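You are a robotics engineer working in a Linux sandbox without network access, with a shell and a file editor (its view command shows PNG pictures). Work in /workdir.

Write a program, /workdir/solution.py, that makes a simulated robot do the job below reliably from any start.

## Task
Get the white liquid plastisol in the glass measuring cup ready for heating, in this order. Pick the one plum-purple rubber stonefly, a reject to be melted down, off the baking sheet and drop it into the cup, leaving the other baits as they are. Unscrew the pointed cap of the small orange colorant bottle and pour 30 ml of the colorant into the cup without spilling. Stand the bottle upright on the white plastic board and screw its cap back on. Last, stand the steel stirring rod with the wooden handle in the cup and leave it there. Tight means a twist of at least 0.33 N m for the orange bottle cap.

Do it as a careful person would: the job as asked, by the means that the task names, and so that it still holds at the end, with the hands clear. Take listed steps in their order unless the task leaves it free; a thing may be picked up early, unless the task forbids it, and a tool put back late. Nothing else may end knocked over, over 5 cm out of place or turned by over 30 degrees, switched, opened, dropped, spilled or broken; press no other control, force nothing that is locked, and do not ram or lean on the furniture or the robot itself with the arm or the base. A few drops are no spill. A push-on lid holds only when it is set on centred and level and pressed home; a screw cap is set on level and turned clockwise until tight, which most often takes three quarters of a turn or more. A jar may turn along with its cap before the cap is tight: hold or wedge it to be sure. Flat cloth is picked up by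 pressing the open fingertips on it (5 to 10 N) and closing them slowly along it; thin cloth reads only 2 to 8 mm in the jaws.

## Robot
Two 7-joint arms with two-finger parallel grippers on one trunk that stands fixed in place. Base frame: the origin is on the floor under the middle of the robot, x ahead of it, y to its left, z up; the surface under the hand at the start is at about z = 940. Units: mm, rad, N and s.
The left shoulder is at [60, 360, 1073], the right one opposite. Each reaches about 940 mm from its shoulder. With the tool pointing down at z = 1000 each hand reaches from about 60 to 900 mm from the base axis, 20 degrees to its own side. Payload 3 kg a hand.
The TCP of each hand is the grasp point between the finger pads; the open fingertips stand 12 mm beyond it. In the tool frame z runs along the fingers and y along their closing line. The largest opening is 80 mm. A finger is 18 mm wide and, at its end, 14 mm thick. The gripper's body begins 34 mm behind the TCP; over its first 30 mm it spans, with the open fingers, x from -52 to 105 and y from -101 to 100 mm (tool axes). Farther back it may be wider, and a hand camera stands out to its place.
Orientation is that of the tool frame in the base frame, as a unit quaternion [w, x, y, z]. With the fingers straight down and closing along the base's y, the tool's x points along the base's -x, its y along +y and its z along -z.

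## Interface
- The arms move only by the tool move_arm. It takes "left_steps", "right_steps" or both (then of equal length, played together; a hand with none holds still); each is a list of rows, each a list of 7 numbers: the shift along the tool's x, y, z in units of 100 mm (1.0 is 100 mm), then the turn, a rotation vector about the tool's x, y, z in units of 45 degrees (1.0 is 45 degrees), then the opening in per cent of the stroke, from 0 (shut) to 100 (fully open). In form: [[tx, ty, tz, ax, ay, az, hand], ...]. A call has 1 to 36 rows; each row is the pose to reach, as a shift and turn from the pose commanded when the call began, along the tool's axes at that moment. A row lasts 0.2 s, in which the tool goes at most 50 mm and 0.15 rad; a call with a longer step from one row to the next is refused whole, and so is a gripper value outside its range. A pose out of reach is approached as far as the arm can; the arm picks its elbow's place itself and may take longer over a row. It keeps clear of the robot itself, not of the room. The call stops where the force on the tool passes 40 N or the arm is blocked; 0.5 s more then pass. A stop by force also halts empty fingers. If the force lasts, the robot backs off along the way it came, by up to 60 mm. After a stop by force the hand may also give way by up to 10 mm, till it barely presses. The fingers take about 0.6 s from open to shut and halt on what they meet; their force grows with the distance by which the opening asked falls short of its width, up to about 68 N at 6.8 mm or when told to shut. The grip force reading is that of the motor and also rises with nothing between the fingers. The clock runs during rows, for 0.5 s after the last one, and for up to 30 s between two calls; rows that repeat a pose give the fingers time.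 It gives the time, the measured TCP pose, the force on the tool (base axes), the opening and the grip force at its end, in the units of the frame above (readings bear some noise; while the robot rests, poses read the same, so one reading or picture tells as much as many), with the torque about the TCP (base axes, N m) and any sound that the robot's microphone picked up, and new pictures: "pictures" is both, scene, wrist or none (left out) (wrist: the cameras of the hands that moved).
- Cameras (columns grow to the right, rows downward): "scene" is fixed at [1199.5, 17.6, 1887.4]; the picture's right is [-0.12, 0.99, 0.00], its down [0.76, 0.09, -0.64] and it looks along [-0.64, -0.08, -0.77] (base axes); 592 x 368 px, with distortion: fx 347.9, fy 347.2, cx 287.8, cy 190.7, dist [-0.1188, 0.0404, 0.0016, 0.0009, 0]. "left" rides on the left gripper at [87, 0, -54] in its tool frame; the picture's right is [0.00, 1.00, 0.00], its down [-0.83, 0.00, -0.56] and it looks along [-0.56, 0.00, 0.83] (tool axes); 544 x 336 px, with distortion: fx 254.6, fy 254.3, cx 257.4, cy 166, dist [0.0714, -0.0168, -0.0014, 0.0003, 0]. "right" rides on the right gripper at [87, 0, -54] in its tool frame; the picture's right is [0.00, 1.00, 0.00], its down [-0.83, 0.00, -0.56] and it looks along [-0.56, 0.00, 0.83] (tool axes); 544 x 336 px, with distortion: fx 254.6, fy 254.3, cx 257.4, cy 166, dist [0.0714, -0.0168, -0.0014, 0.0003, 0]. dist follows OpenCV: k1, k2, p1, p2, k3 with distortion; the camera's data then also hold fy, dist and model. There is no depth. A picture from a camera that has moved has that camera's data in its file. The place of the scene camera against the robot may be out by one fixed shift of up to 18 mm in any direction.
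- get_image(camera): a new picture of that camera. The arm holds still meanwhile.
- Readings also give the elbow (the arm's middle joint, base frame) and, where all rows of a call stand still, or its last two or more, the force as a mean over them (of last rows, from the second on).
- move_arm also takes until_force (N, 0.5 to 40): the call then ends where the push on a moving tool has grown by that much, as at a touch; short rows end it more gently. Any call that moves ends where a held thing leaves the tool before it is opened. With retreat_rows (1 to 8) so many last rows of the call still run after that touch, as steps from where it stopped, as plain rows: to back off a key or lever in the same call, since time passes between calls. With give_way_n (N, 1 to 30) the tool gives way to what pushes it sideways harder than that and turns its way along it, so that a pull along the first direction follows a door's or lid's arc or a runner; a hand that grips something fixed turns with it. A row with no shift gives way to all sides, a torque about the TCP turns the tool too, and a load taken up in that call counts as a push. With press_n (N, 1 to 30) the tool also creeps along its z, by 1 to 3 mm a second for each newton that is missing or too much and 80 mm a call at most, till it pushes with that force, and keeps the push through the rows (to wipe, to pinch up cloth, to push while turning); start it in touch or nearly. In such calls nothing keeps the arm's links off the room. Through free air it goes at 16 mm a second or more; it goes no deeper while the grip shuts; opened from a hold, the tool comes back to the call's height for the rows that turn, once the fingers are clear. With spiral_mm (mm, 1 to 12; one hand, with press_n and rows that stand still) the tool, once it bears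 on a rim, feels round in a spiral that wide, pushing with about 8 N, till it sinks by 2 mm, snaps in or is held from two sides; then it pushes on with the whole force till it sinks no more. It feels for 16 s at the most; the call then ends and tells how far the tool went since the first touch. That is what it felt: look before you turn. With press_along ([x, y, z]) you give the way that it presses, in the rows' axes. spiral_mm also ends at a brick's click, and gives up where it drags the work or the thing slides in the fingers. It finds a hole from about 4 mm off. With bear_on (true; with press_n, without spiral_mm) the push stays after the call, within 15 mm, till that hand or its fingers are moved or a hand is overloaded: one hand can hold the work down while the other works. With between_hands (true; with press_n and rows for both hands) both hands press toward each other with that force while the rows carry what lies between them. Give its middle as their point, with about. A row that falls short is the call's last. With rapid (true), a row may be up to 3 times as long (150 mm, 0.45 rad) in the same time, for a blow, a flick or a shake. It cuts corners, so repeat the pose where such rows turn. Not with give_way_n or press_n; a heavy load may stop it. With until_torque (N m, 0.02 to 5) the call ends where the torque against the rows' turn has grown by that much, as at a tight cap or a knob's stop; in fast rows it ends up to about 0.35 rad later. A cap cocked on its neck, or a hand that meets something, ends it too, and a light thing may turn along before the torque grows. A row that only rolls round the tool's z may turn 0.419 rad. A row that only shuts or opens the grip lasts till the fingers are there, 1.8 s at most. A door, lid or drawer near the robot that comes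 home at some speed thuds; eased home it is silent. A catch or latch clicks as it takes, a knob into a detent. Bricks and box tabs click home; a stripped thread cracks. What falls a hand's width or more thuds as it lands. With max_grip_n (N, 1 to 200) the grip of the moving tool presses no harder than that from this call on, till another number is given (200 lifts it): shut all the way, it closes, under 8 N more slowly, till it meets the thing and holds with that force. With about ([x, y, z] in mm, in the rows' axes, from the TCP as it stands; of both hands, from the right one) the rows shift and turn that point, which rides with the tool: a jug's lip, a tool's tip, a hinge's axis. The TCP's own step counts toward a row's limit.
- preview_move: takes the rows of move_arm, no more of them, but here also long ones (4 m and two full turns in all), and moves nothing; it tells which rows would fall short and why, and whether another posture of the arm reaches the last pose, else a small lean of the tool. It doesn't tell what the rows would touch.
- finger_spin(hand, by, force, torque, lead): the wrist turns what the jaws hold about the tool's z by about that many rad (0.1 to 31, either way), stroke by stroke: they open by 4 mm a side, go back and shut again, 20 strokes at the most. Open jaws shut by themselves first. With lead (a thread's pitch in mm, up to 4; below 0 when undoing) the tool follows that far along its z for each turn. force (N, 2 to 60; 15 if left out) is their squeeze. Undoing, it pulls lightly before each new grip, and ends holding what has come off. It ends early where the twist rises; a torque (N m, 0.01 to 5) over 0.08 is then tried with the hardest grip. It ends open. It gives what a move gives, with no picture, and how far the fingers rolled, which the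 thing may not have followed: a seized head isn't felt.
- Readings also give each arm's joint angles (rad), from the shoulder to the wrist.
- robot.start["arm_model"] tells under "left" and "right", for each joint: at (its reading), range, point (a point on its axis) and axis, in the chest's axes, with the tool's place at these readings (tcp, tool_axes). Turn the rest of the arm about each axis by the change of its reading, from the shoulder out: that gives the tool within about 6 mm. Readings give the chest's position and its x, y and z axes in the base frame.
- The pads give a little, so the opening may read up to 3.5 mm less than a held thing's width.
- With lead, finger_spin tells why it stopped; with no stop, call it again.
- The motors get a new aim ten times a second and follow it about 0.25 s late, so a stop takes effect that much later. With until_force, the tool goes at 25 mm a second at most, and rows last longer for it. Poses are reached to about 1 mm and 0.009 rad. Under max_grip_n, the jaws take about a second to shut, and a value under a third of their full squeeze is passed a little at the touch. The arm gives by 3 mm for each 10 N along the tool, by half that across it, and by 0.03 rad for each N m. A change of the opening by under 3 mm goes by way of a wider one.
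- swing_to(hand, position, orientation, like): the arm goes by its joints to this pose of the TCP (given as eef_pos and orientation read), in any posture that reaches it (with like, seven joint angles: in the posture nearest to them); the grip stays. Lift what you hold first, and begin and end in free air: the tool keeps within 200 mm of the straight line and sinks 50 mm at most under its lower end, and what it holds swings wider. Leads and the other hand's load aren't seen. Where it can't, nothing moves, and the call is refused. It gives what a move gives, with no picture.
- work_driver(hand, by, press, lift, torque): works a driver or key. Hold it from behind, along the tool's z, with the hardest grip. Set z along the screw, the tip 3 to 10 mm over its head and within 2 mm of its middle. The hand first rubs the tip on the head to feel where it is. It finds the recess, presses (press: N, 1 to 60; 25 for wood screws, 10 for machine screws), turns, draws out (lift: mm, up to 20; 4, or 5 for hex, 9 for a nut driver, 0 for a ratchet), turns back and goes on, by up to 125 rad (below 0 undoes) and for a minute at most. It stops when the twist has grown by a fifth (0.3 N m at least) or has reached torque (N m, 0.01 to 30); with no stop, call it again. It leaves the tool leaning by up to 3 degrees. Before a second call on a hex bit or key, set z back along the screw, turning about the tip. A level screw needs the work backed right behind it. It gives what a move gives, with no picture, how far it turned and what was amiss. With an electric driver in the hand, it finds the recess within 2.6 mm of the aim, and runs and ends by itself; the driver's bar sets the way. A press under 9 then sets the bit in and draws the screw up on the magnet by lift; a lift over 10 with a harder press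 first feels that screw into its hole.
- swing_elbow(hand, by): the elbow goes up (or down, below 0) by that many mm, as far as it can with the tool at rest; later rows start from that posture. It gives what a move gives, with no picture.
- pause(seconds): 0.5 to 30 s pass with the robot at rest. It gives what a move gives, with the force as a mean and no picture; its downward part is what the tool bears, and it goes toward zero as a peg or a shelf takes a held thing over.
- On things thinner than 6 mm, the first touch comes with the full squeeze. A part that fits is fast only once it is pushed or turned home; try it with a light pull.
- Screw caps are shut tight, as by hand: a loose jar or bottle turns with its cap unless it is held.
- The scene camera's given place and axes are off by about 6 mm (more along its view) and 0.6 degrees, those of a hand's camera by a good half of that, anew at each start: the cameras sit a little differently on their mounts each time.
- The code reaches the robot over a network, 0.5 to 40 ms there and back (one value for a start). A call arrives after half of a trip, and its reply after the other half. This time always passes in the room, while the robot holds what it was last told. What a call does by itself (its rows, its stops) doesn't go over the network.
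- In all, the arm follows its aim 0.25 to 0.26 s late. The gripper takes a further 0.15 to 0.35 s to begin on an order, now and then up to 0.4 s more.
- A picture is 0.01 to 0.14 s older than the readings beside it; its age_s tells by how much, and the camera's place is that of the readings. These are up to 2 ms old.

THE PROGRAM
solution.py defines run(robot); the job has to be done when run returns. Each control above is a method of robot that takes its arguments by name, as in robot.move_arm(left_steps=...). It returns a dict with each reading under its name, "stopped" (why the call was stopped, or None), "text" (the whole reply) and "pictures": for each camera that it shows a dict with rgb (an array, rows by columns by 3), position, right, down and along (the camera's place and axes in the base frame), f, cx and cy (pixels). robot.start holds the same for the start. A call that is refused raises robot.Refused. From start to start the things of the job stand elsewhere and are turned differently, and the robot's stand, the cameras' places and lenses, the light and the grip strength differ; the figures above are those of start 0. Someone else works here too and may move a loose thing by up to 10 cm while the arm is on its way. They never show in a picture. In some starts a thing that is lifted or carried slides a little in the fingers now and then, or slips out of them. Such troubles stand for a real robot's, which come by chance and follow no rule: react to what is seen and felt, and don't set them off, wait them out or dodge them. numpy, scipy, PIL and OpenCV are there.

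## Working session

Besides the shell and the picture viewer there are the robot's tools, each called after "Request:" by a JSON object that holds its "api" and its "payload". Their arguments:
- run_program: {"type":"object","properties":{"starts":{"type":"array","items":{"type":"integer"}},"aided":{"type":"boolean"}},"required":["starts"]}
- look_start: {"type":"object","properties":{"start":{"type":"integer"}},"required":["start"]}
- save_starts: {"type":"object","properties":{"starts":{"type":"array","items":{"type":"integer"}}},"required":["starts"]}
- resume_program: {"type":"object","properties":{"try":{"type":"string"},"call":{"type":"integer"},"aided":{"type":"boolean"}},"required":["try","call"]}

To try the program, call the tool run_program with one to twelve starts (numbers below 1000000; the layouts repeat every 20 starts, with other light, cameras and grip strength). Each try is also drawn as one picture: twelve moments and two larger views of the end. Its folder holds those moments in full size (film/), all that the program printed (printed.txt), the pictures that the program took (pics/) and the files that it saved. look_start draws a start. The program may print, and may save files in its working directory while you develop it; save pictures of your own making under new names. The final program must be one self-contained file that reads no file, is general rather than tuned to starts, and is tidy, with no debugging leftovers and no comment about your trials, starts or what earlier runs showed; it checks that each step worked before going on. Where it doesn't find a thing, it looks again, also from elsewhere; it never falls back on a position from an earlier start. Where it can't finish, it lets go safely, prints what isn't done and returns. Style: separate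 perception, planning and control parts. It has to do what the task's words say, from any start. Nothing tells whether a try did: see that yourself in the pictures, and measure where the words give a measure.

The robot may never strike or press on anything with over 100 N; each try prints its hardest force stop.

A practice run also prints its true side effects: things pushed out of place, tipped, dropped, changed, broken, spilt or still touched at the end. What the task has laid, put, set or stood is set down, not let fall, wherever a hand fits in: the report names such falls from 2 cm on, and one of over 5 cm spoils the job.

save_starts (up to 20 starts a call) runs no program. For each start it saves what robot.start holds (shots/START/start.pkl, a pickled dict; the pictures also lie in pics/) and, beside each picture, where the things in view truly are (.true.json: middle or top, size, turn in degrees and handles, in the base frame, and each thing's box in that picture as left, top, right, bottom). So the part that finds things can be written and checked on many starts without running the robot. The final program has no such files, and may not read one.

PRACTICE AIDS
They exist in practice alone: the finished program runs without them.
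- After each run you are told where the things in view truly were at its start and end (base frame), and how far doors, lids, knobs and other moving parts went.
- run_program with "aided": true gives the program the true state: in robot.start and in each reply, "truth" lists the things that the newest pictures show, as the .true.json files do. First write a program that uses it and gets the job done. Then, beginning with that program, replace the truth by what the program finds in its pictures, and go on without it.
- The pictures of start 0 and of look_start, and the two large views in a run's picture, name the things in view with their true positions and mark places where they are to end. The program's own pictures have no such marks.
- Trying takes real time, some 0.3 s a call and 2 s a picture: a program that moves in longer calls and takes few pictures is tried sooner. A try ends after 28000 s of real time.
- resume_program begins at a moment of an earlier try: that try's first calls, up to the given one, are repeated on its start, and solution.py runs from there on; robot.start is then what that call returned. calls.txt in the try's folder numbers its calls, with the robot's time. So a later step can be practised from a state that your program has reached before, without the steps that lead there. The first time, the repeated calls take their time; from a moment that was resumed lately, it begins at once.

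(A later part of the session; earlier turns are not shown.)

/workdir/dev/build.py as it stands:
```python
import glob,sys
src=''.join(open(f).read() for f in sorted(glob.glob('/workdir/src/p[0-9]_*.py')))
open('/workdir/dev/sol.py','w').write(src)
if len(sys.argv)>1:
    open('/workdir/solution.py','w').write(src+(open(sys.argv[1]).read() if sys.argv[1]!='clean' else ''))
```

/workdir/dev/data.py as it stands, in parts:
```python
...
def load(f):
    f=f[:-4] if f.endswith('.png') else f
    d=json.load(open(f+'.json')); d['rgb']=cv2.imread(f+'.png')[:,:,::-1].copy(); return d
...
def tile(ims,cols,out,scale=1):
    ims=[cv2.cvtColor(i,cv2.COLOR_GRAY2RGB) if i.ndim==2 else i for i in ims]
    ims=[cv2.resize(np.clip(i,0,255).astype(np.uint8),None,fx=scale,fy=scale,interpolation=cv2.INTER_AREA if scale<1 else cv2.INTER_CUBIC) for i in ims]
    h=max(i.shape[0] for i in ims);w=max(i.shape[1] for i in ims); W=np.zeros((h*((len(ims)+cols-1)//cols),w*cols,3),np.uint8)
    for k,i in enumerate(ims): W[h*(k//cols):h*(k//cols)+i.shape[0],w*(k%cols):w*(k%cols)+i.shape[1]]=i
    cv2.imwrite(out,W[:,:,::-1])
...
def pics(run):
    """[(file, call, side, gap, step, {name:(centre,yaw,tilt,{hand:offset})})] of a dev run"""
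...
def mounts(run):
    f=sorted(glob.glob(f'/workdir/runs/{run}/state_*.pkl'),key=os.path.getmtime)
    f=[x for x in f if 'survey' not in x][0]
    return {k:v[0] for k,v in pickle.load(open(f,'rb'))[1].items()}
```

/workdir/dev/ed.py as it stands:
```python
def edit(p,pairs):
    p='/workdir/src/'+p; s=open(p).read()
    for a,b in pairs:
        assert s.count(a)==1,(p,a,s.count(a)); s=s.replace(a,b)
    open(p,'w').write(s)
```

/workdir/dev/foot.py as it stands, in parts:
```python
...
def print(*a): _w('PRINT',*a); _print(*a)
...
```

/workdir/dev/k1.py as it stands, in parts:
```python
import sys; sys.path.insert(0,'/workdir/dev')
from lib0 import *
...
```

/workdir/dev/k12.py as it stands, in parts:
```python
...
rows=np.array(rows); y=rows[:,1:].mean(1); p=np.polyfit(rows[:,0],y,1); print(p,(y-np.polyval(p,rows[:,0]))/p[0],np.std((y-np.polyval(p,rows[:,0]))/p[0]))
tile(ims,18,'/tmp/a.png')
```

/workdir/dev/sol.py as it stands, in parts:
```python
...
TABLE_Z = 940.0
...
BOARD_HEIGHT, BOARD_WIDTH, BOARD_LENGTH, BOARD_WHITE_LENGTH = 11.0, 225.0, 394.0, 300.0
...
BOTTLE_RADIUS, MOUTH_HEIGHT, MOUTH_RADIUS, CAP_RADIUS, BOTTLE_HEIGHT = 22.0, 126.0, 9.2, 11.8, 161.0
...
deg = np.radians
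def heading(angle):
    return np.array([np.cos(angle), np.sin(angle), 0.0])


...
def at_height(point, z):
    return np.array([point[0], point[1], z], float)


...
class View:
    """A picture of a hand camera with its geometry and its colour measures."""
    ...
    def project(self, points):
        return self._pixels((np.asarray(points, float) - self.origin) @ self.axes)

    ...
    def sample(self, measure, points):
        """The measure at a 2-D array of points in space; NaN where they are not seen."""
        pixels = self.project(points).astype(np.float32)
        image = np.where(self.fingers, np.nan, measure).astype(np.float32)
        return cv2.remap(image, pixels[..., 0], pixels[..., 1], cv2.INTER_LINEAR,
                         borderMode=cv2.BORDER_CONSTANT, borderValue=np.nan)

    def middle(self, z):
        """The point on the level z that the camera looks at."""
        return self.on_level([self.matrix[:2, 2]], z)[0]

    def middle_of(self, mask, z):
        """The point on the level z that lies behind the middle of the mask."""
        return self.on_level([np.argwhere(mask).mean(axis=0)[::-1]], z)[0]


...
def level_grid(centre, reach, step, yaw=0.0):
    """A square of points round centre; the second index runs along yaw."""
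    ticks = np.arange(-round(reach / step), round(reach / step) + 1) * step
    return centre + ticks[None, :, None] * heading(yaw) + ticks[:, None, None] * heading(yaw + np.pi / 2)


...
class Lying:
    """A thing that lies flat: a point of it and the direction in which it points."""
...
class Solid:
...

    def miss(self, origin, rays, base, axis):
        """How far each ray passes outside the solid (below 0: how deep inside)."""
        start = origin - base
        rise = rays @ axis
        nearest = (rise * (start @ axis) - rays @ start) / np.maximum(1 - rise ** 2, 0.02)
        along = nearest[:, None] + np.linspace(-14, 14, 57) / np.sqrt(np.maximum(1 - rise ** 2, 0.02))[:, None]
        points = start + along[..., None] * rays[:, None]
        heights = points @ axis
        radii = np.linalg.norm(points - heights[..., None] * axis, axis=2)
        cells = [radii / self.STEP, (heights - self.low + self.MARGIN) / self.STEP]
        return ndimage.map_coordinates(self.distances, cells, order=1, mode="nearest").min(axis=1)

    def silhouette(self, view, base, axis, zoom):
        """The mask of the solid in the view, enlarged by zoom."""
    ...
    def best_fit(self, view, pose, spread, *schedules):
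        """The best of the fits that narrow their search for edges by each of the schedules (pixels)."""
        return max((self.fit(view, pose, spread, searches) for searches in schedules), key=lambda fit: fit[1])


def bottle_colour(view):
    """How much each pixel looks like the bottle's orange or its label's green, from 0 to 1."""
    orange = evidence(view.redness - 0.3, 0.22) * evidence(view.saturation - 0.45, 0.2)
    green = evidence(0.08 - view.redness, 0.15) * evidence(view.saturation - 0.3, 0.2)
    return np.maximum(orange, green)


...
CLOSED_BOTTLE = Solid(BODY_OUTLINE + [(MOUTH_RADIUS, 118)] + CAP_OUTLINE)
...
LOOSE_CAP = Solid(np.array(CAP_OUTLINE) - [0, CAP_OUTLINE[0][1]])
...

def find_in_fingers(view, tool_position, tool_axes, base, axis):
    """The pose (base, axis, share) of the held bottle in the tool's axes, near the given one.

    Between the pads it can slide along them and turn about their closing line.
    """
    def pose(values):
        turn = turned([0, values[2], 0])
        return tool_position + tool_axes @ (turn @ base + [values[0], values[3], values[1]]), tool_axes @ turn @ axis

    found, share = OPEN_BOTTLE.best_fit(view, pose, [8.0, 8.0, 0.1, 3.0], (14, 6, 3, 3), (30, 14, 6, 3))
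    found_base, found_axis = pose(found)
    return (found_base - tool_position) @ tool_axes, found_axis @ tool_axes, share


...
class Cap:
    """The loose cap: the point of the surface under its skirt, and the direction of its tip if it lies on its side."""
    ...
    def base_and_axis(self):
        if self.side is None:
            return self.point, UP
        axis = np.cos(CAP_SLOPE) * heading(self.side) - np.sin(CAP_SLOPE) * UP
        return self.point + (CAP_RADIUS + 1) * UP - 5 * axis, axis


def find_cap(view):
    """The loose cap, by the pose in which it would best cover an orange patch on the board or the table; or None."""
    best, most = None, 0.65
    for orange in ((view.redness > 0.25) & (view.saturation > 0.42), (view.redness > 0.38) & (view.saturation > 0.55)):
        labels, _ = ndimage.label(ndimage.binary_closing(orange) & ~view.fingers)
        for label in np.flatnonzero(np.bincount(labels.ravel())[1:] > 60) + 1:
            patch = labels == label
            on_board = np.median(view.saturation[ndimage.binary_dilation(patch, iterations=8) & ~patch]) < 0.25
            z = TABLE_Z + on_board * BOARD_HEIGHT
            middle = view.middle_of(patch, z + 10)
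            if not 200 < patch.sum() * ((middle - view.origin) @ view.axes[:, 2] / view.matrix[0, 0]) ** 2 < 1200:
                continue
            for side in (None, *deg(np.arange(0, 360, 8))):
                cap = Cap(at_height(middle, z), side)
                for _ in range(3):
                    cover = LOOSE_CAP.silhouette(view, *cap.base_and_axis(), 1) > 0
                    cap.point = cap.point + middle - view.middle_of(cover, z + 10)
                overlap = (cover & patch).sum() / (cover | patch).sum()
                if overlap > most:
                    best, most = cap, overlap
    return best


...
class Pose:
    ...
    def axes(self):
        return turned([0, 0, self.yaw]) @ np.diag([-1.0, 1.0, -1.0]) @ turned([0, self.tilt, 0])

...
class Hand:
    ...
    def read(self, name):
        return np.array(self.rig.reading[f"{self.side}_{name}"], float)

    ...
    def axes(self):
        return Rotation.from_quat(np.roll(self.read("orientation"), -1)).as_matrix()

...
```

Request:
{"api": "run_program", "payload": {"starts": [244,245,247,249,250,252,253,255,259,248], "aided": true}}

```text
start 244: the program ran to its end; ended at 456 s after 223 calls; force stops 0; side effects: none; picture: runs/044_start244/film.png
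truly, at the start (base frame, mm): plum stonefly middle [739.0, 183.0, 947.0], turned 37.0 degrees; measuring cup middle [451.0, 84.0, 998.0], turned 44.0 degrees; orange colorant bottle middle [424.0, -59.0, 1003.0], turned -112.0 degrees; white board top [778.0, -297.0, 950.0], turned -45.0 degrees; stirring rod middle [414.0, 209.0, 948.0], turned 48.0 degrees; orange bottle cap middle [424.0, -59.0, 1080.0], turned -112.0 degrees
truly, at the end (base frame, mm): measuring cup middle [451.0, 84.0, 998.0], turned 44.0 degrees; orange colorant bottle middle [703.0, -240.0, 1014.0], turned -102.0 degrees; white board top [778.0, -297.0, 950.0], turned -45.0 degrees; stirring rod middle [451.0, 68.0, 1035.0], turned 62.0 degrees; black stonefly middle [676.0, 321.0, 947.0], turned 10.0 degrees; black stonefly middle [695.0, 357.0, 947.0], turned 5.0 degrees; brown stonefly middle [737.0, 323.0, 947.0], turned 125.0 degrees
truly, parts that move: hook drawer slides from 0 (shut) to 300 (open) mm: 0 at the start, 0 to 0 on the way, 0 at the end; tool drawer slides from 0 (shut) to 300 (open) mm: 0 at the start, 0 to 0 on the way, 0 at the end
The level in the cup has risen by 19.6 ml in all.
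The level in the cup has risen by 31.2 ml in all.
Done.

start 245: the program ran to its end; ended at 420 s after 184 calls; force stops 0; side effects: none; picture: runs/044_start245/film.png
truly, at the start (base frame, mm): plum stonefly middle [704.0, 218.0, 947.0], turned 37.0 degrees; measuring cup middle [431.0, 69.0, 998.0], turned 1.0 degrees; orange colorant bottle middle [566.0, 5.0, 1003.0], turned -43.0 degrees; white board top [742.0, -262.0, 950.0], turned -45.0 degrees; stirring rod middle [339.0, 141.0, 948.0], turned 45.0 degrees; orange bottle cap middle [566.0, 5.0, 1080.0], turned -43.0 degrees; tub lid middle [703.0, 90.0, 999.0], turned -45.0 degrees; plastic board middle [742.0, -262.0, 945.0], turned -45.0 degrees
truly, at the end (base frame, mm): measuring cup middle [431.0, 69.0, 998.0], turned 1.0 degrees; orange colorant bottle middle [679.0, -240.0, 1014.0], turned -18.0 degrees; white board top [742.0, -262.0, 950.0], turned -45.0 degrees; stirring rod middle [434.0, 40.0, 1035.0], turned 65.0 degrees; black stonefly middle [640.0, 356.0, 947.0], turned 10.0 degrees; black stonefly middle [659.0, 393.0, 947.0], turned 5.0 degrees; brown stonefly middle [701.0, 359.0, 947.0], turned 125.0 degrees; brown stonefly middle [725.0, 324.0, 947.0], turned 105.0 degrees
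truly, parts that move: hook drawer slides from 0 (shut) to 300 (open) mm: 0 at the start, 0 to 0 on the way, 0 at the end; tool drawer slides from 0 (shut) to 300 (open) mm: 0 at the start, 0 to 0 on the way, 0 at the end
The level in the cup has risen by 19.1 ml in all.
The level in the cup has risen by 30.6 ml in all.
Done.

start 247: the program ran to its end; ended at 427 s after 200 calls; force stops 0; side effects: none; picture: runs/044_start247/film.png
truly, at the start (base frame, mm): plum stonefly middle [739.0, 253.0, 947.0], turned 37.0 degrees; measuring cup middle [482.0, 97.0, 998.0], turned 109.0 degrees; orange colorant bottle middle [590.0, -69.0, 1003.0], turned -119.0 degrees; white board top [778.0, -226.0, 950.0], turned -45.0 degrees; stirring rod middle [374.0, 176.0, 948.0], turned 45.0 degrees; orange bottle cap middle [590.0, -69.0, 1080.0], turned -119.0 degrees; black stonefly middle [675.0, 392.0, 947.0], turned 10.0 degrees; black stonefly middle [695.0, 428.0, 947.0], turned 5.0 degrees; tub lid middle [738.0, 126.0, 999.0], turned -45.0 degrees; brown stonefly middle [737.0, 394.0, 947.0], turned 125.0 degrees; brown stonefly middle [761.0, 359.0, 947.0], turned 105.0 degrees; plastisol puck middle [738.0, 126.0, 967.0], turned -45.0 degrees; bait tub middle [738.0, 126.0, 974.0], turned -45.0 degrees
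truly, at the end (base frame, mm): measuring cup middle [482.0, 97.0, 998.0], turned 109.0 degrees; orange colorant bottle middle [721.0, -221.0, 1014.0], turned -99.0 degrees; white board top [778.0, -226.0, 950.0], turned -45.0 degrees; stirring rod middle [462.0, 86.0, 1035.0], turned 66.0 degrees; black stonefly middle [675.0, 392.0, 947.0], turned 10.0 degrees; brown stonefly middle [737.0, 394.0, 947.0], turned 125.0 degrees; brown stonefly middle [761.0, 359.0, 947.0], turned 105.0 degrees
truly, parts that move: tool drawer slides from 0 (shut) to 300 (open) mm: 0 at the start, 0 to 0 on the way, 0 at the end; hook drawer slides from 0 (shut) to 300 (open) mm: 0 at the start, 0 to 0 on the way, 0 at the end
The level in the cup has risen by 20.6 ml in all.
The level in the cup has risen by 30.6 ml in all.
Done.

start 249: the program ran to its end; ended at 257 s after 132 calls; force stops 2, the hardest at 40 N; side effects: none; picture: runs/044_start249/film.png
truly, at the start (base frame, mm): plum stonefly middle [704.0, 289.0, 947.0], turned 37.0 degrees; measuring cup middle [420.0, 97.0, 998.0], turned -63.0 degrees; orange colorant bottle middle [537.0, -25.0, 1003.0], turned 39.0 degrees; white board top [742.0, -191.0, 950.0], turned -45.0 degrees; stirring rod middle [339.0, 211.0, 948.0], turned 45.0 degrees; orange bottle cap middle [537.0, -25.0, 1080.0], turned 39.0 degrees; plastic board middle [742.0, -191.0, 945.0], turned -45.0 degrees; tub lid middle [703.0, 161.0, 999.0], turned -45.0 degrees
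truly, at the end (base frame, mm): measuring cup middle [420.0, 97.0, 998.0], turned -63.0 degrees; orange colorant bottle middle [695.0, -190.0, 1014.0], turned 63.0 degrees; white board top [742.0, -191.0, 950.0], turned -45.0 degrees; stirring rod middle [339.0, 211.0, 948.0], turned 45.0 degrees; black stonefly middle [640.0, 427.0, 947.0], turned 10.0 degrees; black stonefly middle [659.0, 463.0, 947.0], turned 5.0 degrees; brown stonefly middle [701.0, 430.0, 947.0], turned 125.0 degrees; tub lid middle [703.0, 161.0, 999.0], turned -45.0 degrees; brown stonefly middle [725.0, 394.0, 947.0], turned 105.0 degrees; plastisol puck middle [703.0, 161.0, 967.0], turned -45.0 degrees; bait tub middle [703.0, 161.0, 974.0], turned -45.0 degrees
truly, parts that move: tool drawer slides from 0 (shut) to 300 (open) mm: 0 at the start, 0 to 0 on the way, 0 at the end; hook drawer slides from 0 (shut) to 300 (open) mm: 0 at the start, 0 to 0 on the way, 0 at the end
Trying again: the cap cannot be gripped where it is.
Trying again: the right hand ended 53 mm short (stopped in row 4 (right hand): the force on the tool passed its limit at 40 N (the readings are from after the stop) (hand on the other arm); the commanded pose is now the measured one).
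Trying again: the right hand ended 58 mm short (stopped in row 3 (right hand): the force on the tool passed its limit at 40 N (the readings are from after the stop); the commanded pose is now the measured one).
Not done: unscrewing the cap; pouring the colorant; standing the bottle on the board; screwing the cap on; standing the rod in the cup. Reason: the cap cannot be gripped where it is.

start 250: the program ran to its end; ended at 521 s after 251 calls; force stops 0; side effects: none; picture: runs/044_start250/film.png
truly, at the start (base frame, mm): plum stonefly middle [739.0, 183.0, 947.0], turned 37.0 degrees; measuring cup middle [408.0, 6.0, 998.0], turned 34.0 degrees; orange colorant bottle middle [553.0, -163.0, 1003.0], turned -160.0 degrees; white board top [778.0, -297.0, 950.0], turned -45.0 degrees; stirring rod middle [374.0, 105.0, 948.0], turned 45.0 degrees; orange bottle cap middle [553.0, -163.0, 1080.0], turned -160.0 degrees; black stonefly middle [675.0, 321.0, 947.0], turned 10.0 degrees; tub lid middle [738.0, 55.0, 999.0], turned -45.0 degrees; black stonefly middle [695.0, 357.0, 947.0], turned 5.0 degrees; brown stonefly middle [737.0, 324.0, 947.0], turned 125.0 degrees; plastisol puck middle [738.0, 55.0, 967.0], turned -45.0 degrees; bait tub middle [738.0, 55.0, 974.0], turned -45.0 degrees; brown stonefly middle [761.0, 288.0, 947.0], turned 105.0 degrees; baking sheet middle [788.0, 160.0, 952.0], turned -43.0 degrees
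truly, at the end (base frame, mm): measuring cup middle [408.0, 6.0, 998.0], turned 34.0 degrees; orange colorant bottle middle [689.0, -252.0, 1014.0], turned -136.0 degrees; white board top [778.0, -297.0, 950.0], turned -45.0 degrees; stirring rod middle [405.0, -9.0, 1035.0], turned 53.0 degrees; black stonefly middle [676.0, 321.0, 947.0], turned 10.0 degrees; black stonefly middle [695.0, 357.0, 947.0], turned 5.0 degrees; brown stonefly middle [737.0, 323.0, 947.0], turned 125.0 degrees
truly, parts that move: hook drawer slides from 0 (shut) to 300 (open) mm: 0 at the start, 0 to 0 on the way, 0 at the end; tool drawer slides from 0 (shut) to 300 (open) mm: 0 at the start, 0 to 0 on the way, 0 at the end
Trying again: the stonefly has slipped out of the fingers.
The level in the cup has risen by 21.5 ml in all.
The level in the cup has risen by 31.8 ml in all.
Done.

start 252: the program ran to its end; ended at 412 s after 199 calls; force stops 0; side effects: none; picture: runs/044_start252/film.png
truly, at the start (base frame, mm): plum stonefly middle [704.0, 289.0, 947.0], turned 37.0 degrees; measuring cup middle [496.0, 117.0, 998.0], turned -41.0 degrees; orange colorant bottle middle [378.0, 76.0, 1003.0], turned 151.0 degrees; white board top [742.0, -191.0, 950.0], turned -45.0 degrees; stirring rod middle [307.0, 186.0, 948.0], turned 63.0 degrees; orange bottle cap middle [378.0, 76.0, 1080.0], turned 151.0 degrees
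truly, at the end (base frame, mm): measuring cup middle [496.0, 117.0, 998.0], turned -41.0 degrees; orange colorant bottle middle [674.0, -212.0, 1014.0], turned 149.0 degrees; white board top [742.0, -191.0, 950.0], turned -45.0 degrees; stirring rod middle [499.0, 72.0, 1035.0], turned 73.0 degrees; black stonefly middle [640.0, 427.0, 947.0], turned 10.0 degrees; black stonefly middle [659.0, 463.0, 947.0], turned 5.0 degrees; brown stonefly middle [701.0, 430.0, 947.0], turned 125.0 degrees; tub lid middle [703.0, 161.0, 999.0], turned -45.0 degrees; brown stonefly middle [725.0, 394.0, 947.0], turned 105.0 degrees; bait tub middle [703.0, 161.0, 974.0], turned -45.0 degrees
truly, parts that move: tool drawer slides from 0 (shut) to 300 (open) mm: 0 at the start, 0 to 0 on the way, 0 at the end; hook drawer slides from 0 (shut) to 300 (open) mm: 0 at the start, 0 to 0 on the way, 0 at the end
The level in the cup has risen by 23.0 ml in all.
The level in the cup has risen by 31.7 ml in all.
Done.

start 253: the program ran to its end; ended at 334 s after 187 calls; force stops 0; side effects: dropper orange tipped; picture: runs/044_start253/film.png
truly, at the start (base frame, mm): plum stonefly middle [739.0, 254.0, 947.0], turned 37.0 degrees; measuring cup middle [399.0, 54.0, 998.0], turned -126.0 degrees; orange colorant bottle middle [523.0, 19.0, 1003.0], turned 48.0 degrees; white board top [778.0, -226.0, 950.0], turned -45.0 degrees; stirring rod middle [499.0, 148.0, 948.0], turned 132.0 degrees; orange bottle cap middle [523.0, 19.0, 1080.0], turned 48.0 degrees; black stonefly middle [675.0, 392.0, 947.0], turned 10.0 degrees; black stonefly middle [695.0, 428.0, 947.0], turned 5.0 degrees; brown stonefly middle [737.0, 395.0, 947.0], turned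 125.0 degrees; brown stonefly middle [761.0, 359.0, 947.0], turned 105.0 degrees; tub lid middle [738.0, 126.0, 999.0], turned -45.0 degrees; plastisol puck middle [738.0, 126.0, 967.0], turned -45.0 degrees; bait tub middle [738.0, 126.0, 974.0], turned -45.0 degrees; baking sheet middle [788.0, 231.0, 952.0], turned -43.0 degrees; plastic board middle [778.0, -226.0, 945.0], turned -45.0 degrees
truly, at the end (base frame, mm): measuring cup middle [399.0, 54.0, 998.0], turned -126.0 degrees; orange colorant bottle middle [524.0, -65.0, 962.0], turned 1.0 degrees; white board top [778.0, -226.0, 950.0], turned -45.0 degrees; stirring rod middle [499.0, 148.0, 948.0], turned 132.0 degrees; black stonefly middle [675.0, 392.0, 947.0], turned 10.0 degrees; black stonefly middle [695.0, 428.0, 947.0], turned 5.0 degrees; brown stonefly middle [737.0, 395.0, 947.0], turned 125.0 degrees; brown stonefly middle [761.0, 359.0, 947.0], turned 105.0 degrees
truly, parts that move: tool drawer slides from 0 (shut) to 300 (open) mm: 0 at the start, 0 to 0 on the way, 0 at the end; hook drawer slides from 0 (shut) to 300 (open) mm: 0 at the start, 0 to 0 on the way, 0 at the end
Trying again: the right hand ended 2 mm short (stopped in row 7 (right hand): the held thing left the tool; the commanded pose is now the measured one).
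Trying again: the bottle cannot be made out steadily.
Trying again: the bottle cannot be made out steadily.
Not done: unscrewing the cap; pouring the colorant; standing the bottle on the board; screwing the cap on; standing the rod in the cup. Reason: the bottle cannot be made out steadily.

start 255: the program ran to its end; ended at 417 s after 205 calls; force stops 0; side effects: none; picture: runs/044_start255/film.png
truly, at the start (base frame, mm): plum stonefly middle [739.0, 254.0, 947.0], turned 37.0 degrees; measuring cup middle [488.0, 82.0, 998.0], turned -121.0 degrees; orange colorant bottle middle [555.0, -50.0, 1003.0], turned 60.0 degrees; white board top [778.0, -226.0, 950.0], turned -45.0 degrees; stirring rod middle [346.0, 140.0, 948.0], turned -123.0 degrees; orange bottle cap middle [555.0, -50.0, 1080.0], turned 60.0 degrees; tub lid middle [738.0, 126.0, 999.0], turned -45.0 degrees; black stonefly middle [675.0, 392.0, 947.0], turned 10.0 degrees; black stonefly middle [695.0, 428.0, 947.0], turned 5.0 degrees; plastisol puck middle [738.0, 126.0, 967.0], turned -45.0 degrees; bait tub middle [738.0, 126.0, 974.0], turned -45.0 degrees; brown stonefly middle [737.0, 395.0, 947.0], turned 125.0 degrees; brown stonefly middle [761.0, 359.0, 947.0], turned 105.0 degrees
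truly, at the end (base frame, mm): measuring cup middle [488.0, 82.0, 998.0], turned -121.0 degrees; orange colorant bottle middle [722.0, -221.0, 1014.0], turned 76.0 degrees; white board top [778.0, -226.0, 950.0], turned -45.0 degrees; stirring rod middle [447.0, 50.0, 1035.0], turned 26.0 degrees; black stonefly middle [675.0, 392.0, 947.0], turned 10.0 degrees; black stonefly middle [695.0, 428.0, 947.0], turned 5.0 degrees; brown stonefly middle [737.0, 395.0, 947.0], turned 125.0 degrees; brown stonefly middle [761.0, 359.0, 947.0], turned 105.0 degrees
truly, parts that move: tool drawer slides from 0 (shut) to 300 (open) mm: 0 at the start, 0 to 0 on the way, 0 at the end; hook drawer slides from 0 (shut) to 300 (open) mm: 0 at the start, 0 to 0 on the way, 0 at the end
The level in the cup has risen by 19.4 ml in all.
The level in the cup has risen by 29.8 ml in all.
Done.

start 259: the program ran to its end; ended at 503 s after 219 calls; force stops 0; side effects: none; picture: runs/044_start259/film.png
truly, at the start (base frame, mm): plum stonefly middle [704.0, 218.0, 947.0], turned 37.0 degrees; measuring cup middle [418.0, 5.0, 998.0], turned 82.0 degrees; orange colorant bottle middle [558.0, -97.0, 1003.0], turned -94.0 degrees; white board top [742.0, -262.0, 950.0], turned -45.0 degrees; stirring rod middle [440.0, 170.0, 948.0], turned 128.0 degrees; orange bottle cap middle [558.0, -97.0, 1080.0], turned -94.0 degrees
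truly, at the end (base frame, mm): measuring cup middle [418.0, 5.0, 998.0], turned 82.0 degrees; orange colorant bottle middle [669.0, -228.0, 1014.0], turned -74.0 degrees; white board top [742.0, -262.0, 950.0], turned -45.0 degrees; stirring rod middle [397.0, 0.0, 1035.0], turned 44.0 degrees
truly, parts that move: hook drawer slides from 0 (shut) to 300 (open) mm: 0 at the start, 0 to 0 on the way, 0 at the end; tool drawer slides from 0 (shut) to 300 (open) mm: 0 at the start, 0 to 0 on the way, 0 at the end
The level in the cup has risen by 19.2 ml in all.
The level in the cup has risen by 31.0 ml in all.
Trying again: there is no room to shift the rod.
Done.

start 248: the program ran to its end; ended at 471 s after 218 calls; force stops 0; side effects: none; picture: runs/044_start248/film.png
truly, at the start (base frame, mm): plum stonefly middle [704.0, 218.0, 947.0], turned 37.0 degrees; measuring cup middle [419.0, -43.0, 998.0], turned 144.0 degrees; orange colorant bottle middle [522.0, 28.0, 1003.0], turned 8.0 degrees; white board top [742.0, -262.0, 950.0], turned -45.0 degrees; stirring rod middle [327.0, 93.0, 948.0], turned -109.0 degrees; orange bottle cap middle [522.0, 28.0, 1080.0], turned 8.0 degrees; tub lid middle [703.0, 90.0, 999.0], turned -45.0 degrees; black stonefly middle [640.0, 356.0, 947.0], turned 10.0 degrees; plastisol puck middle [703.0, 90.0, 967.0], turned -45.0 degrees; bait tub middle [703.0, 90.0, 974.0], turned -45.0 degrees; black stonefly middle [659.0, 393.0, 947.0], turned 5.0 degrees; brown stonefly middle [701.0, 359.0, 947.0], turned 125.0 degrees; brown stonefly middle [725.0, 324.0, 947.0], turned 105.0 degrees; baking sheet middle [752.0, 195.0, 952.0], turned -43.0 degrees; lime stonefly middle [815.0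, 240.0, 948.0]; plastic board middle [742.0, -262.0, 945.0], turned -45.0 degrees
truly, at the end (base frame, mm): measuring cup middle [419.0, -45.0, 998.0], turned 148.0 degrees; orange colorant bottle middle [697.0, -261.0, 1014.0], turned 25.0 degrees; white board top [742.0, -262.0, 950.0], turned -45.0 degrees; stirring rod middle [377.0, -57.0, 1035.0], turned 40.0 degrees
truly, parts that move: hook drawer slides from 0 (shut) to 300 (open) mm: 0 at the start, 0 to 0 on the way, 0 at the end; tool drawer slides from 0 (shut) to 300 (open) mm: 0 at the start, 0 to 0 on the way, 0 at the end
The level in the cup has risen by 22.2 ml in all.
The level in the cup has risen by 30.7 ml in all.
Trying again: the rod is not where it was.
Done.
```

```bash
cd /workdir; awk '/spin \(-12/{f=1} f' runs/044_start249/log.txt | sed 's/ \?| \(cup\|board\|rod\|fly\)[^|]*//g' | cut -c1-220 | head -32; echo; awk '/=== step open/{f=1} f' runs/044_start253/log.txt | grep '^\[' | grep -v "plan_stand\|first_free" | sed 's/ \?| \(cup\|board\|rod\|fly\)[^|]*//g' | cut -c1-220 | head -24
```

```text
[85 179s 244]   spin (-12.0, 40.0, 1.0) -8.029 [ 696.3 -189.  1220.8] 23.0
[91 197s 279]   ! move_arm ["stopped in row 20 (right hand): the force on the tool changed by as much as was asked; the commanded pose now lies on the row's line, as far along as "]
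[91 197s 279]   feel right True [ 741.9 -274.   964.4] to end [ 1.13 -1.6   6.4 ] F [ 0.1 -1.6  1.5]
[93 200s 283]   grip right (0.0, 4.0) 23.5
[94 201s 285]   grip right (29.5,) 29.6
[95 202s 287]   grip right (43.0,) 42.6
[98 206s 294]   pic right gap 42.6 fly [426  70 950] y53 t0| bottle [ 639  151 1277] y65 t1 l[ 7.2 -0.2 -0.5]| cap [ 742 -275  973] y58 t0
[98 206s 294]   find_cap None
[100 207s 297]   pic right gap 42.6 fly [426  70 950] y53 t0| bottle [ 639  151 1277] y65 t1 l[ 7.2 -0.3 -0.5]| cap [ 742 -275  973] y58 t0
[100 207s 297]   find_cap None
[102 209s 300]   pic right gap 42.6 fly [426  70 950] y53 t0| bottle [ 639  151 1277] y65 t1 l[ 7.2 -0.3 -0.6]| cap [ 742 -275  973] y58 t0
[102 209s 301]   find_cap Cap(point=array([543.58, -54.12, 940.  ]), side=np.float64(1.117010721276371))
[102 209s 301]   first_free None
[102 209s 301]   first_free None
[102 209s 301] PRINT Trying again: the cap cannot be gripped where it is.
[104 212s 306]   pic right gap 47.3 fly [426  70 950] y53 t0| bottle [ 639  151 1277] y65 t1 l[ 7.2 -0.3 -0.6]
[104 212s 307]   find_cap None
[106 213s 310]   pic right gap 47.3 fly [426  70 950] y53 t0| bottle [ 639  151 1277] y65 t1 l[ 7.2 -0.3 -0.6]
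[106 213s 311]   find_cap None
[107 215s 316]   ! move_arm ['stopped in row 4 (right hand): the force on the tool passed its limit at 40 N (the readings are from after the stop) (hand on the other arm); the comm']
[107 215s 316] PRINT Trying again: the right hand ended 53 mm short (stopped in row 4 (right hand): the force on the tool passed its limit at 40 N (the readings are from after the stop) (hand on the other arm); the comma
[109 216s 321]   pic right gap 47.3 fly [426  70 950] y53 t0| bottle [ 639  166 1272] y62 t1 l[ 7.1  0.4 -0.9]
[109 216s 322]   find_cap None
[111 218s 330]   pic right gap 47.3 fly [426  70 950] y53 t0| bottle [ 639  166 1272] y62 t1 l[ 7.1  0.5 -0.7]
[111 218s 330]   find_cap None
[112 220s 339]   ! move_arm ['stopped in row 3 (right hand): the force on the tool passed its limit at 40 N (the readings are from after the stop); the commanded pose is now the me']
[112 220s 339] PRINT Trying again: the right hand ended 58 mm short (stopped in row 3 (right hand): the force on the tool passed its limit at 40 N (the readings are from after the stop); the commanded pose is now the mea
[114 221s 345]   pic right gap 47.3 fly [426  70 950] y53 t0| bottle [ 639  166 1272] y62 t1 l[ 7.5  0.1 -0.3]
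[114 221s 346]   find_cap None
[116 223s 355]   pic right gap 47.3 fly [426  70 950] y53 t0| bottle [ 639  167 1272] y62 t1 l[ 7.4 -0.5 -0.9]
[116 223s 355]   find_cap Cap(point=array([530.46, -48.54, 940.  ]), side=np.float64(0.6981317007977318))
[116 223s 355]   first_free None

[56 87s 95] === step open_bottle
[61 98s 109]   pic right gap 0.0 fly [379  29 950] y45 t0| bottle [ 523   19 1003] y48 t0| cap [ 523   19 1080] y48 t0
[61 98s 109]   find_board Lying(point=array([ 768.77, -216.8 ,  951.  ]), yaw=np.float64(2.356194490192345))
[63 102s 114]   pic right gap 48.3 fly [379  29 950] y45 t0| bottle [ 523   19 1003] y48 t0| cap [ 523   19 1080] y48 t0 r[ 0.5  1.4 48.3]
[63 102s 114]   find_bottle [521.07  20.04 940.  ]
[66 109s 122]   pic right gap 48.3 fly [379  29 950] y45 t0| bottle [ 523   19 1003] y48 t0| cap [ 523   19 1080] y48 t0 r[-1.5 -2.1 47.7]
[66 109s 122]   find_bottle [522.84  20.24 940.  ]
[68 113s 126]   feel right False [ 521.7   19.7 1070.5] to end [-0.25 -0.44 -0.5 ] F [-0.1 -0.3  0.2]
[69 114s 128]   grip right (0.0,) 23.0
[70 116s 132]   ! move_arm ['heard: thud, thud', 'stopped in row 7 (right hand): the held thing left the tool; the commanded pose is now the measured one']
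[70 116s 132] PRINT Trying again: the right hand ended 2 mm short (stopped in row 7 (right hand): the held thing left the tool; the commanded pose is now the measured one).
[73 123s 140]   pic right gap 47.8 fly [379  29 950] y45 t0| bottle [524 -65 962] y1 t90| cap [ 525 -142  962] y1 t90
[73 123s 140]   find_bottle None
[77 132s 149]   pic right gap 47.8 fly [379  29 950] y45 t0| bottle [524 -65 962] y1 t90| cap [ 525 -142  962] y1 t90
[77 132s 149]   find_bottle None
[79 136s 154]   pic right gap 47.8 fly [379  29 950] y45 t0| bottle [524 -65 962] y1 t90| cap [ 525 -142  962] y1 t90
[79 136s 154]   find_bottle [523.36 -88.72 940.  ]
[81 140s 159]   pic right gap 47.8 fly [379  29 950] y45 t0| bottle [524 -65 962] y1 t90| cap [ 525 -142  962] y1 t90
[81 140s 159]   find_bottle None
[84 143s 163]   pic right gap 47.8 fly [379  29 950] y45 t0| bottle [524 -65 962] y1 t90| cap [ 525 -142  962] y1 t90
[84 143s 164]   find_bottle None
[86 147s 169]   pic right gap 47.8 fly [379  29 950] y45 t0| bottle [524 -65 962] y1 t90| cap [ 525 -142  962] y1 t90
[86 147s 169]   find_bottle [522.85 -88.97 940.  ]
[88 152s 175]   pic right gap 47.8 fly [379  29 950] y45 t0| bottle [524 -65 962] y1 t90| cap [ 525 -142  962] y1 t90
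```

```bash
cd /workdir; cat > /tmp/t7.py <<'EOF'
import sys; sys.path.insert(0,'/workdir/dev')
src=open('/workdir/dev/sol.py').read().replace("                if overlap > most:","                if side is None: print('   patch',patch.sum(),middle.round(),round(overlap,2))\n                if overlap > most:").replace("            if not 200 < patch.sum()","            print('   area',middle.round(),int(patch.sum() * ((middle - view.origin) @ view.axes[:, 2] / view.matrix[0, 0]) ** 2))\n            if not 200 < patch.sum()")
exec(src)
from data import *
run='044_start249'; M=mounts(run); ims=[]
for f,n,s,gap,step,T in pics(run):
    if n in(98,100,102):
        v=View(load(f),gap,M[s]); print(n); print(find_cap(v)); c=v.project(T['cap'][0]-[0,0,14]).astype(int); sl=np.s_[max(c[1]-21,0):c[1]+21,max(c[0]-17,0):c[0]+17]
        print(v.rgb[c[1],c[0]],v.redness[sl].max(),v.saturation[sl].max())
        ims+=[v.rgb,np.hstack([cv2.resize(v.rgb[sl],(272,336),interpolation=0),cv2.resize(np.dstack([v.redness[sl]*500]*3),(272,336),interpolation=0)])]
tile(ims,2,'/tmp/a.png')
EOF
python3 /tmp/t7.py
```

```text
98
   area [ 743. -273.  961.] 302
   patch 291 [ 743. -273.  961.] 0.6
   area [811. -37. 950.] 141
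None
[229.70512 154.18895  85.97665] 0.39219838 0.64683867
100
   area [ 744. -271.  961.] 130
   area [542. -52. 950.] 559
   patch 228 [542. -52. 950.] 0.42
   area [770. 134. 961.] 295
   patch 128 [770. 134. 961.] 0.28
None
[230.95769 183.13121 120.10555] 0.3645494 0.62944907
102
   area [ 743. -273.  961.] 419
   patch 328 [ 743. -273.  961.] 0.63
   area [769. 139. 961.] 322
   patch 191 [769. 139. 961.] 0.23
   area [546. -48. 950.] 893
   patch 481 [546. -48. 950.] 0.53
   area [573.  37. 950.] 1939
   area [530. -13. 950.] 190
   area [ 744. -280.  950.] 131
Cap(point=array([543.57648727, -54.11802625, 940.        ]), side=np.float64(1.117010721276371))
[222.41583 112.28786  47.20326] 0.50181293 0.8039723
```

View /tmp/a.png

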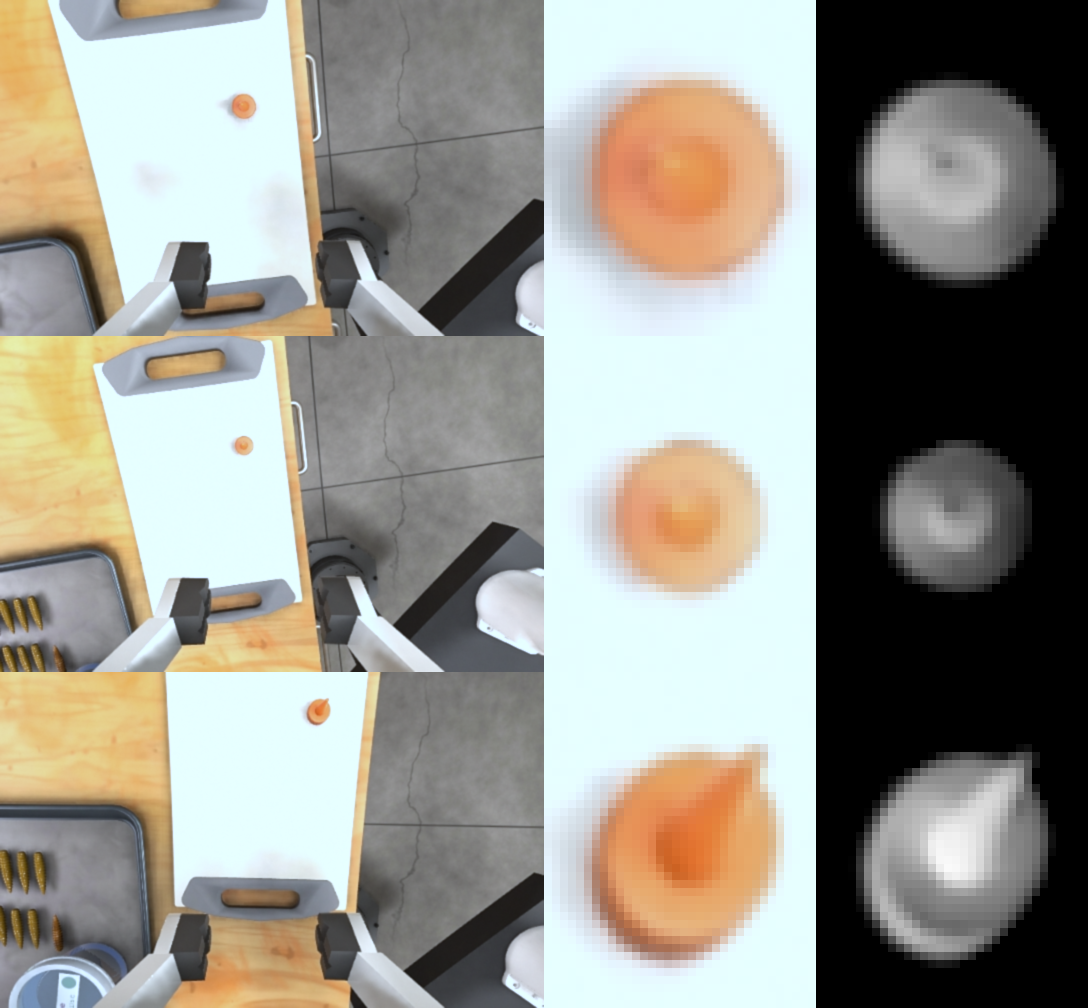

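```bash
cd /workdir; for s in 259 248; do awk '/=== step stand_rod/{f=1} f' runs/044_start$s/log.txt | sed 's/ \?| \(board\|bottle\|cap\)[^|]*//g; s/fly \[[^|]*|//' | cut -c1-200 | grep -v "handle\|rod_score" | head -30; echo; done; grep -o "^\[[0-9]* .*cup \[[^]]*\] y[-0-9]*" runs/044_start248/log.txt | sed 's/\].*cup/] cup/' | awk '{k=$5$6$7$8$9; if(k!=l)print; l=k}'
```

```text
[163 386s 643] === step stand_rod
[163 386s 644]   find_rod Lying(point=array([463.77, 139.79, 948.  ]), yaw=2.2078415037728267)
[165 390s 648]   pic left gap 80.0 cup [418   5 998] y82 t0| rod [440 170 948] y128 t0
[165 390s 648]   find_cup [array([421.4 ,  26.43, 940.  ]), 1.68]
[167 392s 651]   pic left gap 80.0 cup [418   5 998] y82 t0| rod [440 170 948] y128 t0
[167 392s 652]   find_rod Lying(point=array([463.65, 139.98, 948.  ]), yaw=2.2165681500327987)
[167 392s 652]   clearest_rod_grip None
[169 396s 655]   pic left gap 80.0 cup [418   5 998] y82 t0| rod [440 170 948] y128 t0
[171 398s 657]   pic left gap 80.0 cup [418   5 998] y82 t0| rod [440 170 948] y128 t0
[171 398s 659]   find_rod Lying(point=array([463.71, 140.83, 948.  ]), yaw=2.2165681500327987)
[171 398s 659]   clearest_rod_grip [110, 3.14, 0.0]
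[171 398s 659]   plan_rod_place None
[171 398s 659] PRINT Trying again: there is no room to shift the rod.
[175 407s 665]   pic left gap 80.0 cup [418   5 998] y82 t0| rod [440 170 948] y128 t0
[175 407s 665]   find_cup [array([421.4 ,  26.43, 940.  ]), 1.67]
[177 409s 668]   pic left gap 80.0 cup [418   5 998] y82 t0| rod [440 170 948] y128 t0
[177 409s 669]   find_rod Lying(point=array([463.69, 139.92, 948.  ]), yaw=2.2165681500327987)
[177 409s 669]   clearest_rod_grip None
[179 412s 672]   pic left gap 80.0 cup [418   5 998] y82 t0| rod [440 170 948] y128 t0
[181 414s 675]   pic left gap 80.0 cup [418   5 998] y82 t0| rod [440 170 948] y128 t0
[181 414s 676]   find_rod Lying(point=array([463.2, 140.8, 948. ]), yaw=2.2165681500327987)
[181 414s 676]   clearest_rod_grip [35, 3.14, 0.0]
[181 414s 676]   plan_rod_place Lying(point=array([583.2, -59.2, 948. ]), yaw=np.float64(-2.792526803190927))
[185 426s 689]   feel left False [442.7 169.9 954.5] to end [ 0.56  1.15 -0.5 ] F [-0.1 -0.4 -0.1]
[186 429s 692]   grip left (0.0, 8.0) 11.7
[187 430s 695]   grip left (0.0,) 11.1
[191 442s 713]   ! move_arm ["stopped in row 20 (left hand): the force on the tool changed by as much as was asked; the commanded pose now lies on the row's line, as far along as t"]
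[191 442s 713]   feel left True [550.8 -71.7 954.4] to end [ 0.49 -0.53  5.9 ] F [0.5 0.2 0.6]
[193 444s 717]   grip left (0.0, 4.0) 11.5
[194 446s 719]   grip left (17.5,) 17.7

[176 378s 616] === step stand_rod
[176 378s 618]   find_rod Lying(point=array([338.29, 128.91, 948.  ]), yaw=-1.8936822384138476)
[178 384s 622]   pic left gap 80.0  cup [419 -43 998] y144 t0| rod [327  93 948] y-109 t0
[178 384s 622]   find_cup [array([403.05, -30.51, 940.  ]), 1.62]
[180 386s 626]   pic left gap 80.0  cup [419 -43 998] y144 t0| rod [327  93 948] y-109 t0
[180 386s 627]   find_rod Lying(point=array([338.55, 128.17, 948.  ]), yaw=-1.8936822384138476)
[180 386s 627]   clearest_rod_grip [-42, 0.0, -0.14]
[185 400s 639]   feel left False [351.1 167.7 955.4] to end [-0.77 -0.3   0.4 ] F [ 0.6 -1.   0.2]
[186 405s 643]   grip left (0.0, 8.0) 0.0
[186 405s 643] PRINT Trying again: the rod is not where it was.
[191 416s 651]   pic left gap 0.0  cup [419 -43 998] y144 t0| rod [388 106 948] y-105 t0
[191 416s 651]   find_cup [array([403.05, -30.51, 940.  ]), 1.59]
[193 418s 653]   pic left gap 0.0  cup [419 -43 998] y144 t0| rod [388 106 948] y-105 t0
[193 418s 655]   find_rod Lying(point=array([397.71, 141.62, 948.  ]), yaw=-1.8325957145940461)
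[195 420s 657]   pic left gap 0.0  cup [419 -43 998] y144 t0| rod [388 106 948] y-105 t0
[195 420s 659]   find_rod Lying(point=array([396.9 , 141.96, 948.  ]), yaw=-1.8238690683340746)
[195 420s 659]   clearest_rod_grip [-42, 0.0, -0.14]
[201 435s 671]   feel left False [406.3 181.5 955.3] to end [-1.11 -1.12  0.3 ] F [-0.4  0.7 -0.5]
[202 438s 675]   grip left (0.0, 8.0) 17.9
[203 440s 678]   grip left (0.0,) 16.8
[206 445s 690]   pic left gap 16.8  cup [419 -45 998] y148 t0| rod [ 365 -142 1207] y-109 t33 l[-75.4  -0.1  18. ]
[206 445s 690]   find_cup [array([401.55, -34.01, 940.  ]), 1.61]
[210 461s 712]   ! move_arm ["stopped in row 32 (left hand): the force on the tool changed by as much as was asked; the commanded pose now lies on the row's line, as far along as t"]
[210 461s 712]   feel left True [ 354.2  -80.7 1115.5] to end [-1.54  0.18 13.75] F [-0.1  0.6  0.5]
[211 461s 712]   pic left gap 16.8  cup [419 -45 998] y148 t0| rod [ 376  -57 1045] y47 t60 l[-75.3   0.3  18.3]
[211 461s 712]   shows_liquid_round_rod True
[212 463s 715]   grip left (34.0,) 34.2
[217 468s 721]   pic left gap 34.2  cup [419 -45 998] y148 t0| rod [ 377  -57 1035] y40 t51
[218 471s 723] PRINT Done.

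[3 3s 4] cup [419 -43 998] y144
[206 445s 690] cup [419 -45 998] y148
```

```bash
cd /workdir; cat > /tmp/e5.py <<'EOF'
import sys,re; sys.path.insert(0,'/workdir/dev')
from ed import edit
s=open('/workdir/src/p1_see.py').read()
a=s.index('def find_cap(view):')
s=s[:a]+'''def orange_patches(view):
    """Masks of orange patches with a sharp edge, cut out at several strengths because bright light pales them."""
    for redness in (0.1, 0.17, 0.25, 0.32, 0.39, 0.46):
        orange = (view.redness > redness) & (view.saturation > redness + 0.17)
        labels, _ = ndimage.label(ndimage.binary_closing(orange) & ~view.fingers)
        sizes = np.bincount(labels.ravel())[1:]
        for label in np.flatnonzero((sizes > 60) & (sizes < 9000)) + 1:
            patch = labels == label
            rim = ndimage.binary_dilation(patch, iterations=4) & ~ndimage.binary_dilation(patch, iterations=2)
            if np.median(view.redness[patch]) > np.median(view.redness[rim]) + 0.12:
                yield patch


def find_cap(view):
    """The loose cap, by the pose in which it would best cover an orange patch on the board or the table; or None."""
    best, most = None, 0.68
    for patch in orange_patches(view):
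        on_board = np.median(view.saturation[ndimage.binary_dilation(patch, iterations=8) & ~patch]) < 0.25
        z = TABLE_Z + on_board * BOARD_HEIGHT
        middle = view.middle_of(patch, z + 10)
        if not 200 < patch.sum() * ((middle - view.origin) @ view.axes[:, 2] / view.matrix[0, 0]) ** 2 < 1200:
            continue
        for side in (None, *deg(np.arange(0, 360, 8))):
            cap = Cap(at_height(middle, z), side)
            for _ in range(3):
                cover = LOOSE_CAP.silhouette(view, *cap.base_and_axis(), 1) > 0
                cap.point = cap.point + middle - view.middle_of(cover, z + 10)
            overlap = (cover & patch).sum() / (cover | patch).sum()
            if overlap > most:
                best, most = cap, overlap
    return best


'''
open('/workdir/src/p1_see.py','w').write(s)
edit('p1_see.py',[('''def find_in_fingers(''','''def find_fallen_bottle(view):
    """The middle of the base and the direction of the cap of the closed bottle where it lies on its side, or None."""
    step, colour = 3.0, bottle_colour(view)
    grid = level_grid(view.middle(TABLE_Z + BOTTLE_RADIUS), 390.0, step)
    plan, spots = np.nan_to_num(view.sample(colour, grid), nan=0.3), level_grid(np.zeros(3), 180.0, step)
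    guess, most = None, 0.35
    for yaw in deg(np.arange(0, 360, 6)):
        gaps = CLOSED_BOTTLE.distance(np.abs(spots @ heading(yaw + np.pi / 2)), spots @ heading(yaw))
        inside, outside = gaps < -1, (gaps > 3) & (gaps < 14)
        score = cv2.filter2D(plan, -1, inside / inside.sum() - outside / outside.sum())
        if score.max() > most:
            guess, most = Lying(grid[np.unravel_index(score.argmax(), score.shape)], yaw), score.max()
    if guess is None:
        return None
    change, share = CLOSED_BOTTLE.best_fit(view, lambda v: (guess.point + [v[0], v[1], 0], heading(guess.yaw + v[2])),
                                           [8.0, 8.0, 0.1], (6, 3), (12, 6, 3))
    return Lying(guess.point + [change[0], change[1], 0], guess.yaw + change[2]) if share > 0.4 else None


def find_in_fingers('''),
('''        radii = np.linalg.norm(points - heights[..., None] * axis, axis=2)
        cells = [radii / self.STEP, (heights - self.low + self.MARGIN) / self.STEP]
        return ndimage.map_coordinates(self.distances, cells, order=1, mode="nearest").min(axis=1)
''','''        return self.distance(np.linalg.norm(points - heights[..., None] * axis, axis=2), heights).min(axis=1)
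'''),
('''    def miss(self, origin, rays, base, axis):''','''    def distance(self, radii, heights):
        """How far points lie outside the solid (below 0: how deep inside)."""
        cells = [radii / self.STEP, (heights - self.low + self.MARGIN) / self.STEP]
        return ndimage.map_coordinates(self.distances, cells, order=1, mode="nearest")

    def miss(self, origin, rays, base, axis):'''),
('''"""How far each ray passes outside the solid (below 0: how deep inside)."""''','''"""The least distance from the solid along each ray."""''')])
EOF
python3 /tmp/e5.py; cp dev/sol.py dev/sol_old.py; python3 dev/build.py; python3 dev/names.py | tail -1
cat > /tmp/t8.py <<'EOF'
import sys,time; sys.path.insert(0,'/workdir/dev')
src=open('/workdir/dev/sol.py').read().replace("    return Lying(guess.point + [change[0]","    print('  score %.2f share %.2f'%(most,share),end=' ')\n    return Lying(guess.point + [change[0]")
exec(src)
from data import *
np.set_printoptions(precision=1,suppress=True)
run='044_start253'; M=mounts(run); ims=[]
for f,n,s,gap,step,T in pics(run):
    if s=='right' and n<100:
        v=View(load(f),gap,M[s]); t=time.time(); print(n,v.origin,T.get('bottle',[0,0,0])[2],end=''); r=find_fallen_bottle(v); print(r and (r.point+63*heading(r.yaw),np.degrees(r.yaw)),round(time.time()-t,1))
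        if n in(73,77,79,81): ims+=[v.rgb,bottle_colour(v)*255]
tile(ims,4,'/tmp/a.png',.6)
EOF
python3 /tmp/t8.py
```

```text
lines 1955 longest 125
3 [ 429.8 -173.9 1327.1] 0  score 0.70 share 0.52 (array([540.9,  55.3, 962. ]), np.float64(66.0518179819084)) 0.4
5 [ 500.3 -229.2 1298.1] 0None 0.3
7 [ 621.1 -251.  1309.4] 0None 0.2
9 [ 559.5 -179.3 1287.3] 0None 0.3
11 [ 487.9  -50.6 1278.2] 0  score 0.43 share 0.11 None 0.4
61 [ 715.6 -214.5 1349. ] 0None 0.2
63 [ 605.8   35.6 1180.8] 0  score 0.72 share 0.25 None 0.4
66 [ 436.8    6.4 1180.1] 0  score 0.72 share 0.21 None 0.4
73 [ 605.    34.3 1181.4] 90  score 0.57 share 0.65 (array([523.1, -64.7, 962. ]), np.float64(270.82795693659637)) 0.4
77 [ 429.9 -173.6 1328.5] 90  score 0.66 share 0.87 (array([522.9, -63.7, 962. ]), np.float64(270.7219391032042)) 0.4
79 [ 499.6 -229.5 1299. ] 90  score 0.70 share 0.89 (array([523.2, -63.3, 962. ]), np.float64(270.4749152064996)) 0.4
81 [ 440.1 -102.3 1179. ] 90  score 0.66 share 0.86 (array([524. , -64.2, 962. ]), np.float64(270.73351419665926)) 0.5
84 [ 429.7 -173.3 1329. ] 90  score 0.65 share 0.89 (array([523.3, -63.7, 962. ]), np.float64(270.4976774354915)) 0.4
86 [ 499.4 -229.2 1297. ] 90  score 0.78 share 0.90 (array([523. , -63.2, 962. ]), np.float64(270.3925742441674)) 0.4
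88 [ 605.9  -74.1 1178.7] 90  score 0.72 share 0.83 (array([522.8, -64.7, 962. ]), np.float64(270.7279680724625)) 0.4
92 [ 428.9 -174.6 1328.1] 90  score 0.54 share 0.80 (array([523. , -63.5, 962. ]), np.float64(270.2870946965759)) 0.4
94 [ 499.6 -228.4 1297.3] 90  score 0.79 share 0.91 (array([522.8, -62.9, 962. ]), np.float64(270.4539955203723)) 0.4
96 [ 440.1 -100.1 1179.4] 90  score 0.72 share 0.89 (array([524. , -64.1, 962. ]), np.float64(270.5882541963811)) 0.5
99 [ 427.8 -176.6 1326.4] 90  score 0.59 share 0.80 (array([522.9, -63.8, 962. ]), np.float64(270.64131484319245)) 0.4
```

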